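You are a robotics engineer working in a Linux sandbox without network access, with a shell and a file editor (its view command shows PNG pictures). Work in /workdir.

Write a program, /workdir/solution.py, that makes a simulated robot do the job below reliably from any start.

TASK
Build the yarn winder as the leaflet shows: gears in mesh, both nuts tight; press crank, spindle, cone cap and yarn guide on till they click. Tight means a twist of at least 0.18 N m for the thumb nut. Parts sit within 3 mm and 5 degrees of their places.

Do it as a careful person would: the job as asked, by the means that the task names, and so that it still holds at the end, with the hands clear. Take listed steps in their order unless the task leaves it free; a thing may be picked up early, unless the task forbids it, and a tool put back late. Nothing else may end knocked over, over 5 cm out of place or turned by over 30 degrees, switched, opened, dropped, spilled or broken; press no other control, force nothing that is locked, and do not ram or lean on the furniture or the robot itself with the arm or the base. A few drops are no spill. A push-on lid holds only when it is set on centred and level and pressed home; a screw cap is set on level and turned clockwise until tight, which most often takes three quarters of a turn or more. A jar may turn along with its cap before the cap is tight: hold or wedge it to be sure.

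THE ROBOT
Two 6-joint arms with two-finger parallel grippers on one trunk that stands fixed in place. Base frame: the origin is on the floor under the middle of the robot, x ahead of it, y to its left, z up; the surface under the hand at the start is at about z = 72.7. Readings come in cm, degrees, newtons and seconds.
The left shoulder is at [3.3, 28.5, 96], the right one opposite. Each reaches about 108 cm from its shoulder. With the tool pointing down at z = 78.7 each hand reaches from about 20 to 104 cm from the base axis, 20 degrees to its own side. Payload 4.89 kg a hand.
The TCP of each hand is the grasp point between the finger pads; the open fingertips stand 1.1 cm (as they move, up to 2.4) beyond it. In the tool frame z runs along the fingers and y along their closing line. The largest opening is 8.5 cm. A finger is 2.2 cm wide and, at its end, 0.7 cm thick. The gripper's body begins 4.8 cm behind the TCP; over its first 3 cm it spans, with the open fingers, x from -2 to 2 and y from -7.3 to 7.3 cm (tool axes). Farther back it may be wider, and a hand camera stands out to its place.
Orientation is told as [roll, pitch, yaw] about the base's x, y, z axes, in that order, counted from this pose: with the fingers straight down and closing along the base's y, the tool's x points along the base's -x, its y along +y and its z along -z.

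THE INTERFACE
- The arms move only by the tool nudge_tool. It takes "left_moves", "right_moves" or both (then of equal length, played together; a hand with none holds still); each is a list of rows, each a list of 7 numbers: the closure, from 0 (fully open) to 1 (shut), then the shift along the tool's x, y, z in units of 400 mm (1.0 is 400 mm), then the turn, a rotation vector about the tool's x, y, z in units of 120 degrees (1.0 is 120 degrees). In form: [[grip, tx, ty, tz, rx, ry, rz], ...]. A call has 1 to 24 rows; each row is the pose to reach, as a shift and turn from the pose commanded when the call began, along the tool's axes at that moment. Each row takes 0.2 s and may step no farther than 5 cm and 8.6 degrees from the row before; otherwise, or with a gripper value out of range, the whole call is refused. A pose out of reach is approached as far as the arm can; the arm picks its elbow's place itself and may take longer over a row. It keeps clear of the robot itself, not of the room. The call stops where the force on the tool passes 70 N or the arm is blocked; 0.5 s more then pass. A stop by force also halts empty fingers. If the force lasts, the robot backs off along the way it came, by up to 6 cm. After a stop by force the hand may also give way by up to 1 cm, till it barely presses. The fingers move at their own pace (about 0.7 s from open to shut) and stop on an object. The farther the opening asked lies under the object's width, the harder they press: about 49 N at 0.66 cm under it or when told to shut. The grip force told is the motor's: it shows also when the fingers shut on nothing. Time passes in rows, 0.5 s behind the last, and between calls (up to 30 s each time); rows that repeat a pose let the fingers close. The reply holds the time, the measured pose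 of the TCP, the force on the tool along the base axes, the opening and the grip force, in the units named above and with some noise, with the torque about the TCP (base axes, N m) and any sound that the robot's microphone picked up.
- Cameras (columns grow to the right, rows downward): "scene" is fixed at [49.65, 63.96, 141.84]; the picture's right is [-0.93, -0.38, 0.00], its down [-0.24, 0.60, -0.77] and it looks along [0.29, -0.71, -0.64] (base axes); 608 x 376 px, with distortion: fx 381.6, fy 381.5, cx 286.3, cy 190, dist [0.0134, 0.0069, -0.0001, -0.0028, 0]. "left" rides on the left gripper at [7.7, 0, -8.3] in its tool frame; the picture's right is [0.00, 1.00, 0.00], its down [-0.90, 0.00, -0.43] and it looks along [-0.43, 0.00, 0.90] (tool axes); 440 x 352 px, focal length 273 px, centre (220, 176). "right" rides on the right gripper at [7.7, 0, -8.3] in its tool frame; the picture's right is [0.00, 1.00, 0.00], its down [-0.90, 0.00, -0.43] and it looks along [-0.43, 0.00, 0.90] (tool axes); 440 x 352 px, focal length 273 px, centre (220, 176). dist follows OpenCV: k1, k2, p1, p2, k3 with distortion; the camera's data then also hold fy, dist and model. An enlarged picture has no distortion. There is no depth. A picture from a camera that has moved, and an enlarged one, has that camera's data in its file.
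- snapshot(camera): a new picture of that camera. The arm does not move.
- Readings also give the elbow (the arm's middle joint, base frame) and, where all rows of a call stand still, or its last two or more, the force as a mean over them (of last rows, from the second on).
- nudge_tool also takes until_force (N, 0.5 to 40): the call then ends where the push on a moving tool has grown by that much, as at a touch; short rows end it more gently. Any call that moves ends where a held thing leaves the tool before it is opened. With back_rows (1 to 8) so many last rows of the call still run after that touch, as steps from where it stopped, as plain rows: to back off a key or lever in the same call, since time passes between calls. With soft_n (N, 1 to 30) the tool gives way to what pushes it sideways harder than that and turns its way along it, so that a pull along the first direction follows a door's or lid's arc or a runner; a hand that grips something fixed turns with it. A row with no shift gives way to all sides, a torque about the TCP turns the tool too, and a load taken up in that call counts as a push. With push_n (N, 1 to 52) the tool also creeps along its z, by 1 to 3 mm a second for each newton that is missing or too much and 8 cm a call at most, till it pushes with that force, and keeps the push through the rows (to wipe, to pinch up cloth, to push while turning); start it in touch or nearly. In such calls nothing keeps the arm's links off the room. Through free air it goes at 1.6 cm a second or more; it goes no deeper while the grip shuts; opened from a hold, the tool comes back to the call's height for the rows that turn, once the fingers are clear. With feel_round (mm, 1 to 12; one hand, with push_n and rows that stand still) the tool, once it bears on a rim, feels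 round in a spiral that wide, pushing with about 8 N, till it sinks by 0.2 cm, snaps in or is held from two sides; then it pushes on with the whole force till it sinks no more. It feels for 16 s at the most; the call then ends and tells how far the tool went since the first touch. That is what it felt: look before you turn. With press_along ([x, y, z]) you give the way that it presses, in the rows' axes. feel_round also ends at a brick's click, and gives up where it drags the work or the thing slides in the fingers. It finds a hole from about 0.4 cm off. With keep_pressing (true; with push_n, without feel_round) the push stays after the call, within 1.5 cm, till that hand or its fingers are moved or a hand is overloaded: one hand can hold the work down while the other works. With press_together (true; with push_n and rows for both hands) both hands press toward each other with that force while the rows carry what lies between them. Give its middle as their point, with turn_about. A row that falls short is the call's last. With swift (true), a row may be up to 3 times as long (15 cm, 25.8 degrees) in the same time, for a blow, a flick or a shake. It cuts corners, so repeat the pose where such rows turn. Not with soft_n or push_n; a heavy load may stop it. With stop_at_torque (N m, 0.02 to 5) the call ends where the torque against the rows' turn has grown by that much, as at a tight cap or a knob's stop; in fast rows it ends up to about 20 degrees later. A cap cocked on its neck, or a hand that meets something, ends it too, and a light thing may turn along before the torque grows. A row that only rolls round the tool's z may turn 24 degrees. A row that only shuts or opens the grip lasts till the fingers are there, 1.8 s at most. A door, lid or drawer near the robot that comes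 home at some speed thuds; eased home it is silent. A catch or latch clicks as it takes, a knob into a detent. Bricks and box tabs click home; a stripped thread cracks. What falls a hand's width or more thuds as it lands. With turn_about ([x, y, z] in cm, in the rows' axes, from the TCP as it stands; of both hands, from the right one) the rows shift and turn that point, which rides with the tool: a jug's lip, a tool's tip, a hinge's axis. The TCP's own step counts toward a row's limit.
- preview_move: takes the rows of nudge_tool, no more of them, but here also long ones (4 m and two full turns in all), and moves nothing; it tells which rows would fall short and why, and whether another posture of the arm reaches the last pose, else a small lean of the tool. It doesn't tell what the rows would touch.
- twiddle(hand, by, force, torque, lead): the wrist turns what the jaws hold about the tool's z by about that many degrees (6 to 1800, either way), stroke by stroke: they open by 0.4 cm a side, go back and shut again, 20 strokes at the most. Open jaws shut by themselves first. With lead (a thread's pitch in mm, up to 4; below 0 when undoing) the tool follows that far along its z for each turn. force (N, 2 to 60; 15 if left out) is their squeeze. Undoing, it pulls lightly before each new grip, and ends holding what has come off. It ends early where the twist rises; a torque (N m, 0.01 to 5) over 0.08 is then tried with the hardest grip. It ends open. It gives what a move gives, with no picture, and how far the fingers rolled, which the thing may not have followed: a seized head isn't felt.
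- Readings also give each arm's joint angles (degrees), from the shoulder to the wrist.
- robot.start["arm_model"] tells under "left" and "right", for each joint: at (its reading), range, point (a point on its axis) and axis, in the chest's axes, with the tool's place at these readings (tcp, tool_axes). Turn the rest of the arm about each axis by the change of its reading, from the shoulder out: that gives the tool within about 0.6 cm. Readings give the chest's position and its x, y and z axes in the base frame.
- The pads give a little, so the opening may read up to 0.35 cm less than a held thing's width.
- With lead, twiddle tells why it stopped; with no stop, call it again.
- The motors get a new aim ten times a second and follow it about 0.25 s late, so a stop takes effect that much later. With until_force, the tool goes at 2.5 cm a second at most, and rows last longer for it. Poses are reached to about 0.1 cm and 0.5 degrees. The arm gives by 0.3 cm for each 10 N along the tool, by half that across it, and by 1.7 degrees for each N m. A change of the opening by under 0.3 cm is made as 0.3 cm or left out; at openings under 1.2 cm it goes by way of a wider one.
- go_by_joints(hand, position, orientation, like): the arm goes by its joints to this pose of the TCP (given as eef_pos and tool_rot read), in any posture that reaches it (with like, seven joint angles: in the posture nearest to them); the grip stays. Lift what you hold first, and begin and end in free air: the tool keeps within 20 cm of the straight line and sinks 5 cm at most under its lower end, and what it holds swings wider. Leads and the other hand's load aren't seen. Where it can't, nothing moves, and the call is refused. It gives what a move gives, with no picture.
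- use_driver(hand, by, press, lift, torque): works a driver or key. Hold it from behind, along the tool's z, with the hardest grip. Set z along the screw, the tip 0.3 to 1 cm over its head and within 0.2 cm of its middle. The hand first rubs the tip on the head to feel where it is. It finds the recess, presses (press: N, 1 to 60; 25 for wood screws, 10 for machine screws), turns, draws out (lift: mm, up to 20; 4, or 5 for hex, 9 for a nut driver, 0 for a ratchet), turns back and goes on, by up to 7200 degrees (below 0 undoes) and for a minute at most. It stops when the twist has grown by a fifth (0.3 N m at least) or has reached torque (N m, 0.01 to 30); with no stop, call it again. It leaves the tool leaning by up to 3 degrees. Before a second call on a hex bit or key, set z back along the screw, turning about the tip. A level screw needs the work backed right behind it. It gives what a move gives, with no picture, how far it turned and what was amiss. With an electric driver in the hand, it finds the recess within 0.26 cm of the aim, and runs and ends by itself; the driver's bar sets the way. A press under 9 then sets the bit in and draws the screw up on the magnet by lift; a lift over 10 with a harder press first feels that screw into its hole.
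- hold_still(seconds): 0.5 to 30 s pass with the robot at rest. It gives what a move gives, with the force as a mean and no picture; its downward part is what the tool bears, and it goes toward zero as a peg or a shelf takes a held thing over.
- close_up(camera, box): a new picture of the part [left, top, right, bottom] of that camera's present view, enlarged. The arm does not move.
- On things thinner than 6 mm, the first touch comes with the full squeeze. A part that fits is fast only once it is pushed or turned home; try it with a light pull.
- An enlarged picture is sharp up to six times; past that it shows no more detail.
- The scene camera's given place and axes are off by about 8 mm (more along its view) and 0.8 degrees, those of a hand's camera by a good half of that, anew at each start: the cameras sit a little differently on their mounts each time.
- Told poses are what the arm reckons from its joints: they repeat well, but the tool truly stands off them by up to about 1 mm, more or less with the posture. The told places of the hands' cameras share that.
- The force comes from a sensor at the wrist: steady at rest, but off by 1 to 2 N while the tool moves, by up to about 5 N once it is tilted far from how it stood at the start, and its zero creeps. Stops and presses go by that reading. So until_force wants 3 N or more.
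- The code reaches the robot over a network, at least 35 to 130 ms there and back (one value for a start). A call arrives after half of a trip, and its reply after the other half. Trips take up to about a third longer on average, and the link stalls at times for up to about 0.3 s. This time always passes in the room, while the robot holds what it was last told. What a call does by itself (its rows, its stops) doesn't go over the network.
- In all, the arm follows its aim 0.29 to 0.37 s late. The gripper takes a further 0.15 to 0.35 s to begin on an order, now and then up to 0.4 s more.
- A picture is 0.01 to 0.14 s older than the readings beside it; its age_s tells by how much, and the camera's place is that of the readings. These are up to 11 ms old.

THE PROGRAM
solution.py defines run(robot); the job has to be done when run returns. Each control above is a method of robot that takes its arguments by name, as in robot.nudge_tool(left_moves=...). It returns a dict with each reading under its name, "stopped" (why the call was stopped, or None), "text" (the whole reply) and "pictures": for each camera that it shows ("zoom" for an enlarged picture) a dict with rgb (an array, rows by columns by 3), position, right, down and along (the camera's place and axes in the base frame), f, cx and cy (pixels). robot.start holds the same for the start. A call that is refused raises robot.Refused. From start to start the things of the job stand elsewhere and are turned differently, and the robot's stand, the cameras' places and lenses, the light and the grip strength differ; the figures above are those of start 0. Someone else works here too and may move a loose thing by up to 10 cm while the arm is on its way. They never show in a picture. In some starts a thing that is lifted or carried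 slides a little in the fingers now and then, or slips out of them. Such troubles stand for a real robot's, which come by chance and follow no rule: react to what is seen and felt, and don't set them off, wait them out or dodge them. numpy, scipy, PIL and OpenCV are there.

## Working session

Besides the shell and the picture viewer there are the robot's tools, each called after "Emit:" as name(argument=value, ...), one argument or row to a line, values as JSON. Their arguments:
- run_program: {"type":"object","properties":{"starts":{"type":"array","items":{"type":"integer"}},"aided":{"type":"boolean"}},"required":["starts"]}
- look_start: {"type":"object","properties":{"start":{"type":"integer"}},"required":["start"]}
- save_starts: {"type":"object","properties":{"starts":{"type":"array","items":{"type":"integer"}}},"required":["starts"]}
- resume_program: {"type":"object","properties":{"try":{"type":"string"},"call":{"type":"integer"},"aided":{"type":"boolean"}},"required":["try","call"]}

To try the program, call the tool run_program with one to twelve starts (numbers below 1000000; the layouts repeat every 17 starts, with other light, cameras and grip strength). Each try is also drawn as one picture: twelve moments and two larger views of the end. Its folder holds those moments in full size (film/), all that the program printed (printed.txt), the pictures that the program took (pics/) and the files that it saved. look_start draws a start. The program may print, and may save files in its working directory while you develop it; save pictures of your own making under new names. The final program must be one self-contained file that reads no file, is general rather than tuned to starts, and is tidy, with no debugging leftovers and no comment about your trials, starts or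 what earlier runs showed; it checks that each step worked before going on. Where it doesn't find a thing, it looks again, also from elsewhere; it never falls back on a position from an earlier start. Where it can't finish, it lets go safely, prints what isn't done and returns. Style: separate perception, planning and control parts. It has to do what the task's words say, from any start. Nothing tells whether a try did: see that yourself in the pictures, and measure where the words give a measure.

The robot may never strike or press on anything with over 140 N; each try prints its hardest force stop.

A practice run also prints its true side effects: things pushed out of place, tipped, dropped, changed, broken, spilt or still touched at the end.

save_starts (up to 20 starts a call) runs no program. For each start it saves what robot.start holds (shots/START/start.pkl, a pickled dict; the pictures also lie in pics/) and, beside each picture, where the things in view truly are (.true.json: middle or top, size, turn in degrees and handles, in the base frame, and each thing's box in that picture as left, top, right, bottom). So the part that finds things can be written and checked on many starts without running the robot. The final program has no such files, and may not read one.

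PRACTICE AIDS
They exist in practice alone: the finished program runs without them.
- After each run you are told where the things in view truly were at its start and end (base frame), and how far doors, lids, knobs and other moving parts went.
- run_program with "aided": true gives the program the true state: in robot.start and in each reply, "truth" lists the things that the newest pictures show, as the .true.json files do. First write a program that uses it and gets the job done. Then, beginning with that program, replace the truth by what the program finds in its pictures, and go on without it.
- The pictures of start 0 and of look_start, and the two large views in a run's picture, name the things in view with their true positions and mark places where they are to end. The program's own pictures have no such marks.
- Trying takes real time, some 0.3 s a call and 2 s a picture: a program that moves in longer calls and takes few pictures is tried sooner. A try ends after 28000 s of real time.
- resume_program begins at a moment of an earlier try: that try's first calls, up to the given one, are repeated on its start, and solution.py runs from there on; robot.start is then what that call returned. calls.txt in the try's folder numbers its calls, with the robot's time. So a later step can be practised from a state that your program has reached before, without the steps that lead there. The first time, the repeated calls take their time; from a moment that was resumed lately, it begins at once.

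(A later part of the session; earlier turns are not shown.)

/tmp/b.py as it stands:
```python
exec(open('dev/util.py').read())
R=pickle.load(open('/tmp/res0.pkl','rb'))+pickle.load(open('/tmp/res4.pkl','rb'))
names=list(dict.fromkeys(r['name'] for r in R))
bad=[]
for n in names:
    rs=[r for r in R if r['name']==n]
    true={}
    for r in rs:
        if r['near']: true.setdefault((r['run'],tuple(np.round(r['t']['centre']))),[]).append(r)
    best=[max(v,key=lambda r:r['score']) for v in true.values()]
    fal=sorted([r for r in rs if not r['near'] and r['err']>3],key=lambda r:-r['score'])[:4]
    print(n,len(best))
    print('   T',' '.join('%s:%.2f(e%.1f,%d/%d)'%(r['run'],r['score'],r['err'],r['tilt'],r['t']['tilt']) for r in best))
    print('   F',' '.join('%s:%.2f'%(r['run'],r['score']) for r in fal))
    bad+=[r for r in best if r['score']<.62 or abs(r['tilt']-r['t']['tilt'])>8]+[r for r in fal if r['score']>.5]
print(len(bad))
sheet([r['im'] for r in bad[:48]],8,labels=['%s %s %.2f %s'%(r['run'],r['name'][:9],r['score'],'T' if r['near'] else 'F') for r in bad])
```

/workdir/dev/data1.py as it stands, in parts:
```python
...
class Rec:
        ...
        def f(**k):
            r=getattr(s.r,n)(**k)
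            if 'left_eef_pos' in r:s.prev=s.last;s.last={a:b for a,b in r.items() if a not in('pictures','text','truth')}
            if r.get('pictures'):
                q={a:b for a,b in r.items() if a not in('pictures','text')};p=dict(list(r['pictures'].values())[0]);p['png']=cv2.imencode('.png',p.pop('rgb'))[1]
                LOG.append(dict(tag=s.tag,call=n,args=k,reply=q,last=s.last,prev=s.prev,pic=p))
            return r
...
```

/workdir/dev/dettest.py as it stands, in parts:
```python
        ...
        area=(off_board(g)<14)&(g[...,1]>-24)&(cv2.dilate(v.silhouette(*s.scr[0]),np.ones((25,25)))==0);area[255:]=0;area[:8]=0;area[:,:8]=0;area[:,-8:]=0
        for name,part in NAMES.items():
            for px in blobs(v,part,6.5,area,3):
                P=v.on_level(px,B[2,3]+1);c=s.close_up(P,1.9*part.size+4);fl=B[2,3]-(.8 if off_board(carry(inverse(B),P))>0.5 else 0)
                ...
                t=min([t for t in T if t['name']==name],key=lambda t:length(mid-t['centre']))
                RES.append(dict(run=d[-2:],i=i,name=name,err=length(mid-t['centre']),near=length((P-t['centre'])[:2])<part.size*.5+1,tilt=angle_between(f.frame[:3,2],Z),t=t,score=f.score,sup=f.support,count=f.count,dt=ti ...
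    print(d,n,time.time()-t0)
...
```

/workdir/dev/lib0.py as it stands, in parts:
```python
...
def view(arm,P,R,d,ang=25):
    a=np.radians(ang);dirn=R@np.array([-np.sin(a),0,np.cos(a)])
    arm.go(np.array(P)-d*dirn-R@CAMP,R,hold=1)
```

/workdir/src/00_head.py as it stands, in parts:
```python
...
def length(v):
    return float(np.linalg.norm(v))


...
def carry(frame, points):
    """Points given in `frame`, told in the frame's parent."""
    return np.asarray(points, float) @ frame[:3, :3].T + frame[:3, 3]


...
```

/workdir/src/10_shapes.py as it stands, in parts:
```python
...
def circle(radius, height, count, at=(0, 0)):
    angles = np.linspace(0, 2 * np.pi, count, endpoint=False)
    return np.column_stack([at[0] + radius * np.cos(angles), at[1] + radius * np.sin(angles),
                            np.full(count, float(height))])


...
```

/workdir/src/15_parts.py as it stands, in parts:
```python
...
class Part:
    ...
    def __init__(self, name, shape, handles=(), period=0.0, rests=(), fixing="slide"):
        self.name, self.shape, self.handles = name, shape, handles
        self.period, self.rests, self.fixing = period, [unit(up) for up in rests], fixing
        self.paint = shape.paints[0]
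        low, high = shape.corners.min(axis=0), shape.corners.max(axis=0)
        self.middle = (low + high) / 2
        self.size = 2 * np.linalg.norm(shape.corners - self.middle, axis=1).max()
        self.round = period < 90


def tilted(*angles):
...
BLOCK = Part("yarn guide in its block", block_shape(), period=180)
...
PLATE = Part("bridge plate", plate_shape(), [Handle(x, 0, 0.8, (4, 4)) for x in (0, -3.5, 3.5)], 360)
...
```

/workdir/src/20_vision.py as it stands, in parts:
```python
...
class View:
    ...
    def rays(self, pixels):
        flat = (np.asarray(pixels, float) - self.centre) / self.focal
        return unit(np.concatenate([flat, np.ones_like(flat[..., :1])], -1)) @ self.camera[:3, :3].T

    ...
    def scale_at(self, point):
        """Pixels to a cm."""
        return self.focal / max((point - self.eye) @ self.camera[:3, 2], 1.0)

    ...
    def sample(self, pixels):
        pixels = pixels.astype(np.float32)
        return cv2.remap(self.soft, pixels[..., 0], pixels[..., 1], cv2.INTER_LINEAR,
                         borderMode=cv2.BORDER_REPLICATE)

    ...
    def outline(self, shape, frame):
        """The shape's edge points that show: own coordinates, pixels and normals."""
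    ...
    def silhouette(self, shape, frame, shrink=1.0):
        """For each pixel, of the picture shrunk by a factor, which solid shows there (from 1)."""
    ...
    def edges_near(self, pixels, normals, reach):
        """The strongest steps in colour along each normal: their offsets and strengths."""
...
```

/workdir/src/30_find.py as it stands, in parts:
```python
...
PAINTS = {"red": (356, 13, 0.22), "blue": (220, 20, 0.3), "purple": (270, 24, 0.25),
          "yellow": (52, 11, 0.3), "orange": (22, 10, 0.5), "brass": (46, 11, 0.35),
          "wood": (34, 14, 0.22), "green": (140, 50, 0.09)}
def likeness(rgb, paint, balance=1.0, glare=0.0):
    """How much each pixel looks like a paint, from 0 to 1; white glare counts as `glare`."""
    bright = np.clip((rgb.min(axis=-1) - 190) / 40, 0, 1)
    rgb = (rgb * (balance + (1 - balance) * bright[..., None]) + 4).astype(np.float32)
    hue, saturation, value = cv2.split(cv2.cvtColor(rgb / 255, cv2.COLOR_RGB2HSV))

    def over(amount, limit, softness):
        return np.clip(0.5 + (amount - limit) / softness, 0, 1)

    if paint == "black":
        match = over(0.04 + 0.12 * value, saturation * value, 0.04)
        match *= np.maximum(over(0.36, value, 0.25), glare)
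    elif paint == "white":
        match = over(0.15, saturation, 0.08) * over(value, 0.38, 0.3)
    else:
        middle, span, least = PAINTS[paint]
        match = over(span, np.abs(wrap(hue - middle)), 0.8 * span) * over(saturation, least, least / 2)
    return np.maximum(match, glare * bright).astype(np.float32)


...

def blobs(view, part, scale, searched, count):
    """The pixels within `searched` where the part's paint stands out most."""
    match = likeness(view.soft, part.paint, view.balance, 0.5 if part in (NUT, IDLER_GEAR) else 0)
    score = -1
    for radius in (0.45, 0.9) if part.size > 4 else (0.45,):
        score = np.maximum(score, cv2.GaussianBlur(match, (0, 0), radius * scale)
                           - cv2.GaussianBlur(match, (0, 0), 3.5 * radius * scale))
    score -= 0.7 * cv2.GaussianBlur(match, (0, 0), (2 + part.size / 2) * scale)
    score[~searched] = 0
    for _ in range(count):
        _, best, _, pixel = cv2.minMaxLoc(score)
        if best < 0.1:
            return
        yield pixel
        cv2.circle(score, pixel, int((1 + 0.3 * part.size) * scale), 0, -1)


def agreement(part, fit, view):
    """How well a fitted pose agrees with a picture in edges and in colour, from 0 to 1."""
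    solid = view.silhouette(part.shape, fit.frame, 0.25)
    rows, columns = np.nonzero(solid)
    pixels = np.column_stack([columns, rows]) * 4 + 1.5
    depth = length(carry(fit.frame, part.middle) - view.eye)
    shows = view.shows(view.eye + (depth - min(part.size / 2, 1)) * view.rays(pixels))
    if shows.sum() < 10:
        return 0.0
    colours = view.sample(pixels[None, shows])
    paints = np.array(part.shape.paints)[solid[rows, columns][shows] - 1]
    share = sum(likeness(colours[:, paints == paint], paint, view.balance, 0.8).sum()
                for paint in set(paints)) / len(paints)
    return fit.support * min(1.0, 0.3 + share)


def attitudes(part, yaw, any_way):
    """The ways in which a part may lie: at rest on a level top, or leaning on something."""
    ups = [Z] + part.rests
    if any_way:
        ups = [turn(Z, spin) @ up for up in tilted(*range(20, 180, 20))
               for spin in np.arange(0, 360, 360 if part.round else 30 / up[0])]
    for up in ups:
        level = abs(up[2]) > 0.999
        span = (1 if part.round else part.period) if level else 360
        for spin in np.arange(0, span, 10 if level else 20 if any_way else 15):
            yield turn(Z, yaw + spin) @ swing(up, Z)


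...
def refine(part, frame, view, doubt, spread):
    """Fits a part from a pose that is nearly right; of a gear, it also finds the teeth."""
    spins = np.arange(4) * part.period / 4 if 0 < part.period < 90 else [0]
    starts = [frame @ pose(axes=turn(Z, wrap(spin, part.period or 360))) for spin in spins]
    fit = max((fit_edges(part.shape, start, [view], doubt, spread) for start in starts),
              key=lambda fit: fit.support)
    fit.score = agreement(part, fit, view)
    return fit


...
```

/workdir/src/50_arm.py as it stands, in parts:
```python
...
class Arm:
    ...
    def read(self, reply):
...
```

View /tmp/m.png

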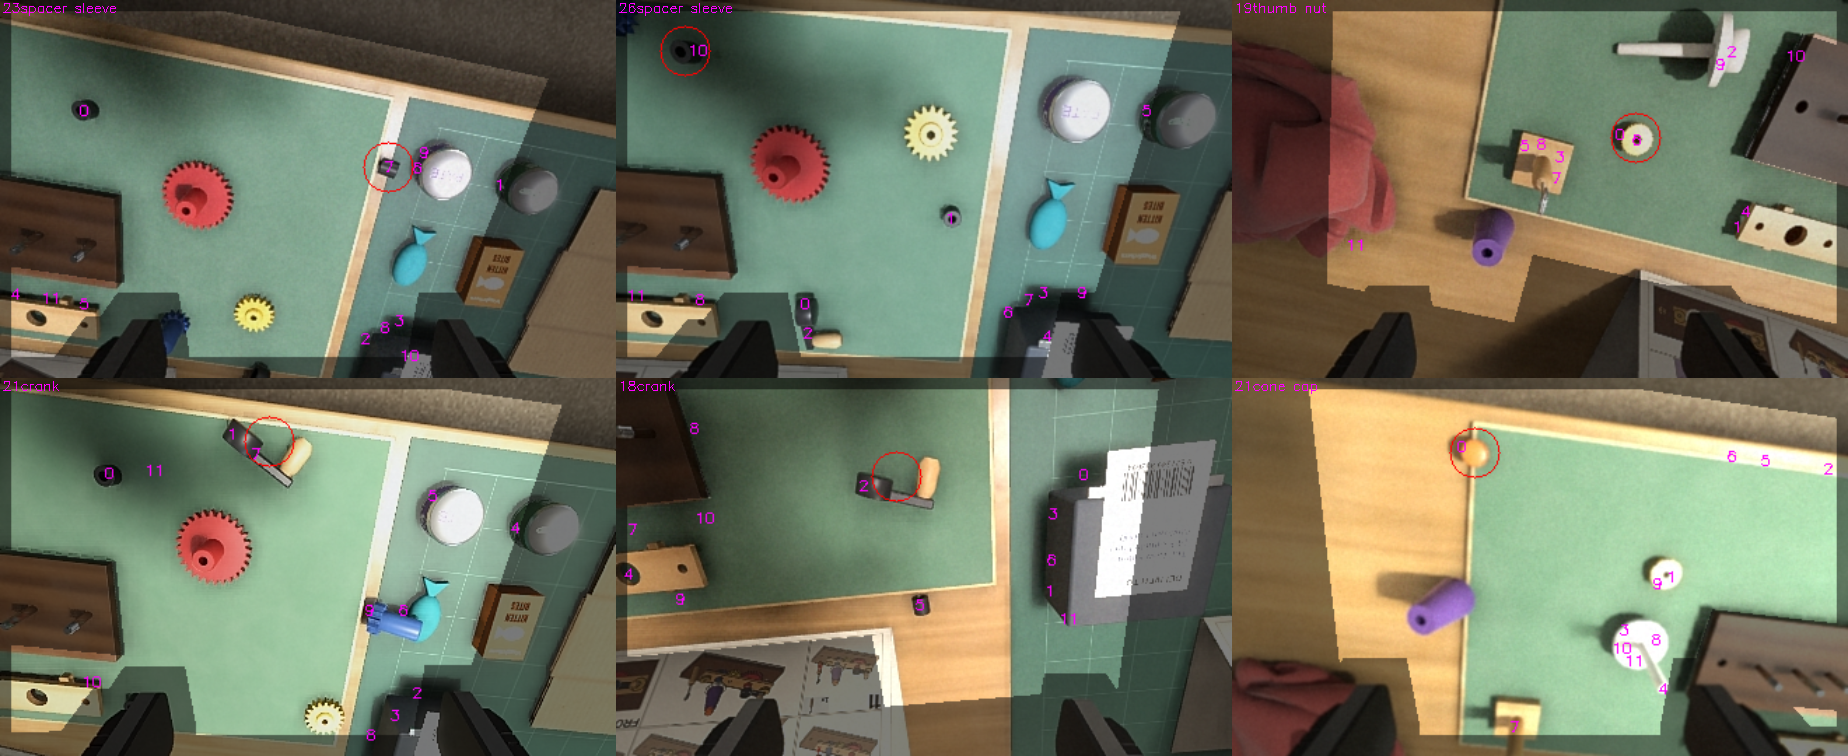

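```bash
cd /workdir && python - <<'E'
s=open('src/30_find.py').read()
a=s.index('def blobs(');b=s.index('def attitudes(')
s=s[:a]+'''def blobs(view, part, scale, searched, count):
    """The pixels within `searched` where a spot of the part's size and paint stands out most."""
    radius = part.girth * scale
    match = likeness(view.soft, part.paint, view.balance, 0.5 if part.size < 6 else 0)
    inner = cv2.GaussianBlur(np.dstack([np.sqrt(view.soft), match]), (0, 0), 0.45 * radius)
    around = np.array([np.roll(inner, step, (0, 1))
                       for step in circle(2 * radius, 0, 8)[:, :2].round().astype(int)])
    contrast = np.sort(np.linalg.norm((around - inner)[..., :3], axis=-1), axis=0)[:3].mean(axis=0)
    paint = np.maximum(0, inner[..., 3] - 0.5 * around[..., 3].mean(axis=0))
    score = searched * contrast / (contrast + 3) * (0.2 + paint)
    for _ in range(count):
        _, best, _, pixel = cv2.minMaxLoc(score)
        if best < 0.13:
            return
        yield best, pixel
        cv2.circle(score, pixel, int((1.2 + 0.3 * part.size) * scale), 0, -1)


def agreement(part, frame, view):
    """How well a pose agrees with a picture, from 0 to 1: the edges have to show, on
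    every side, and the colour has to be right."""
    _, pixels, normals = view.outline(part.shape, frame)
    solid = view.silhouette(part.shape, frame, 0.25)
    rows, columns = np.nonzero(solid)
    inside = np.column_stack([columns, rows]) * 4 + 1.5
    middle = carry(frame, part.middle)
    depth = length(middle - view.eye) - min(part.size / 2, 1)
    shows = view.shows(view.eye + depth * view.rays(inside))
    if shows.sum() < 10 or len(pixels) < 20:
        return 0.0
    offsets, strength = view.edges_near(pixels, normals, 5)
    near = np.exp(-0.5 * (offsets / max(1.4, 0.035 * view.scale_at(middle))) ** 2)
    seen = (strength * near).max(axis=1)
    outward = normals * np.sign(((pixels - pixels.mean(axis=0)) * normals).sum(1, keepdims=True))
    sides = circle(1, 0, 12)[:, :2] @ outward.T > 0.9
    weakest = ((sides @ seen + 0.5 * seen.mean()) / (sides.sum(axis=1) + 1)).min()
    colours = view.sample(inside[None, shows])
    paints = np.array(part.shape.paints)[solid[rows, columns][shows] - 1]
    share = sum(likeness(colours[:, paints == paint], paint, view.balance, 0.7).sum()
                for paint in set(paints)) / len(paints)
    global DBG;DBG=(seen.mean(),weakest,share)
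    return (0.55 * seen.mean() + 0.45 * weakest) * min(1.0, 0.3 + share)


'''+s[b:]
s=s.replace('fit.score = agreement(part, fit, view)','fit.score = agreement(part, fit.frame, view)')
s=s.replace('''    bright = np.clip((rgb.min(axis=-1) - 190) / 40, 0, 1)
''','''    bright = np.clip((rgb.min(axis=-1) - 190) / 40, 0, 1)
    burnt = np.clip((rgb[..., 0] - 242) / 8, 0, 1)
''').replace('''        middle, span, least = PAINTS[paint]
''','''        middle, span, least = PAINTS[paint]
        if middle < 60:
            middle, span, least = middle + 8 * burnt, span + 8 * burnt, least * (1 - 0.3 * burnt)
''')
open('src/30_find.py','w').write(s)
s=open('src/15_parts.py').read()
s=s.replace('''        self.round = period < 90
''','''        self.round = period < 90
        self.girth = 0.85 * high[1]
''')
open('src/15_parts.py','w').write(s)
s=open('dev/dettest.py').read()
s=s.replace("            for px in blobs(v,part,6.5,area,3):","            if part in (PLATE,BLOCK):continue\n            for bs,px in blobs(v,part,6.5,area,4):")
s=s.replace("        for name,part in","        area&=~((g[...,1]>21)&(np.abs(g[...,0]-2.5)<29))&~((np.abs(g[...,0])<14)&(np.abs(g[...,1])<5.5))\n        for name,part in")
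s=s.replace("RES.append(dict(","DBG=(0,0,0);agreement(part,f.frame,c);RES.append(dict(dbg=DBG,bs=bs,")
open('dev/dettest.py','w').write(s)
s=open('/tmp/b.py').read()
s=s.replace("r['score']>.5]","r['score']>.45]").replace("labels=['%s %s %.2f %s'%(r['run'],r['name'][:9],r['score'],'T' if r['near'] else 'F')","labels=['%s%s%d%s %d %d %d'%(r['run'],r['name'][:7],100*r['score'],'T' if r['near'] else 'F',*(100*np.array(r['dbg'])))")
open('dev/detshow.py','w').write(s)
E
export OMP_NUM_THREADS=1 OPENBLAS_NUM_THREADS=1; (python dev/dettest.py 0123 & python dev/dettest.py 4567; wait); python dev/detshow.py
```

```text
/workdir/runs/013_start21 181 52.12676453590393
/workdir/runs/014_start18 169 49.40032172203064
/workdir/runs/014_start19 183 58.98743653297424
/workdir/runs/014_start20 182 58.1230673789978
/workdir/runs/014_start23 187 62.482287645339966
/workdir/runs/014_start26 173 54.531262159347534
/workdir/runs/014_start28 175 54.488694190979004
/workdir/runs/014_start33 185 50.27846884727478
large gear 8
   T 21:0.87(e0.2,0/0) 18:0.91(e0.3,0/0) 19:0.80(e0.3,0/0) 20:0.83(e0.2,0/0) 23:0.87(e0.2,0/0) 26:0.89(e0.3,0/0) 28:0.63(e0.4,0/0) 33:0.85(e0.2,0/0)
   F 26:0.24 19:0.21 23:0.20 26:0.20
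idler gear 8
   T 21:0.67(e0.1,0/0) 18:0.85(e0.1,2/0) 19:0.74(e1.5,164/0) 20:0.78(e0.2,0/0) 23:0.85(e0.3,0/0) 26:0.81(e0.1,0/0) 28:0.82(e0.0,0/0) 33:0.78(e0.0,0/0)
   F 18:0.54 21:0.52 20:0.50 20:0.49
small gear 8
   T 21:0.61(e0.3,64/65) 18:0.74(e0.3,0/0) 19:0.80(e0.1,0/0) 20:0.82(e0.2,0/0) 23:0.81(e0.1,0/0) 26:0.65(e0.2,0/0) 28:0.82(e0.3,0/0) 33:0.73(e0.2,0/0)
   F 20:0.36 26:0.35 26:0.30 19:0.27
spacer sleeve 15
   T 21:0.83(e0.2,0/0) 21:0.69(e0.1,1/0) 18:0.78(e0.3,1/0) 18:0.54(e0.4,89/90) 19:0.77(e0.2,1/0) 19:0.82(e0.8,161/0) 20:0.88(e0.2,1/0) 20:0.77(e0.6,7/0) 23:0.88(e0.3,0/0) 26:0.89(e0.2,3/0) 26:0.95(e0.2,0/0) 28:0.93(e0.2,1/0) 28:0.80(e0.4,1/0) 33:0.70(e0.4,3/0) 33:0.87(e0.2,1/0)
   F 28:0.56 28:0.55 21:0.52 21:0.51
thumb nut 15
   T 21:0.69(e0.7,1/0) 18:0.79(e0.1,0/0) 18:0.79(e0.2,0/0) 19:0.70(e0.6,1/0) 19:0.74(e0.2,3/0) 20:0.76(e0.4,2/0) 20:0.70(e0.2,2/0) 23:0.72(e0.2,0/0) 23:0.70(e0.5,1/0) 26:0.83(e0.4,0/0) 26:0.76(e0.3,0/0) 28:0.83(e0.1,0/0) 28:0.91(e0.1,1/0) 33:0.74(e0.2,0/0) 33:0.67(e0.5,1/0)
   F 21:0.46 20:0.45 20:0.45 20:0.43
crank 8
   T 21:0.64(e0.3,93/90) 18:0.65(e0.4,90/90) 19:0.65(e0.1,89/90) 20:0.65(e0.4,94/95) 23:0.55(e0.7,93/93) 26:0.68(e0.4,89/90) 28:0.48(e0.7,86/90) 33:0.53(e0.4,89/89)
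   F 18:0.48 20:0.44 18:0.41 20:0.40
cone spindle 8
   T 21:0.72(e0.5,0/0) 18:0.60(e0.1,90/91) 19:0.65(e0.1,106/106) 20:0.78(e0.2,106/106) 23:0.70(e0.1,106/106) 26:0.68(e0.1,106/106) 28:0.77(e0.1,106/106) 33:0.63(e0.2,106/106)
   F 19:0.43 20:0.42 28:0.41 33:0.41
yarn cone 8
   T 21:0.25(e3.6,99/16) 18:0.77(e0.2,0/0) 19:0.68(e0.2,0/0) 20:0.79(e0.3,0/0) 23:0.23(e2.9,104/15) 26:0.81(e0.2,0/0) 28:0.80(e0.1,0/0) 33:0.79(e0.1,0/0)
   F 23:0.41 26:0.34 28:0.30 21:0.29
cone cap 8
   T 21:0.59(e1.0,7/0) 18:0.79(e0.1,0/0) 19:0.84(e0.1,0/0) 20:0.58(e1.4,174/180) 23:0.76(e0.6,0/0) 26:0.68(e0.3,1/0) 28:0.59(e0.9,175/180) 33:0.75(e0.2,3/0)
   F 28:0.65 20:0.49 33:0.49 23:0.47
29
```

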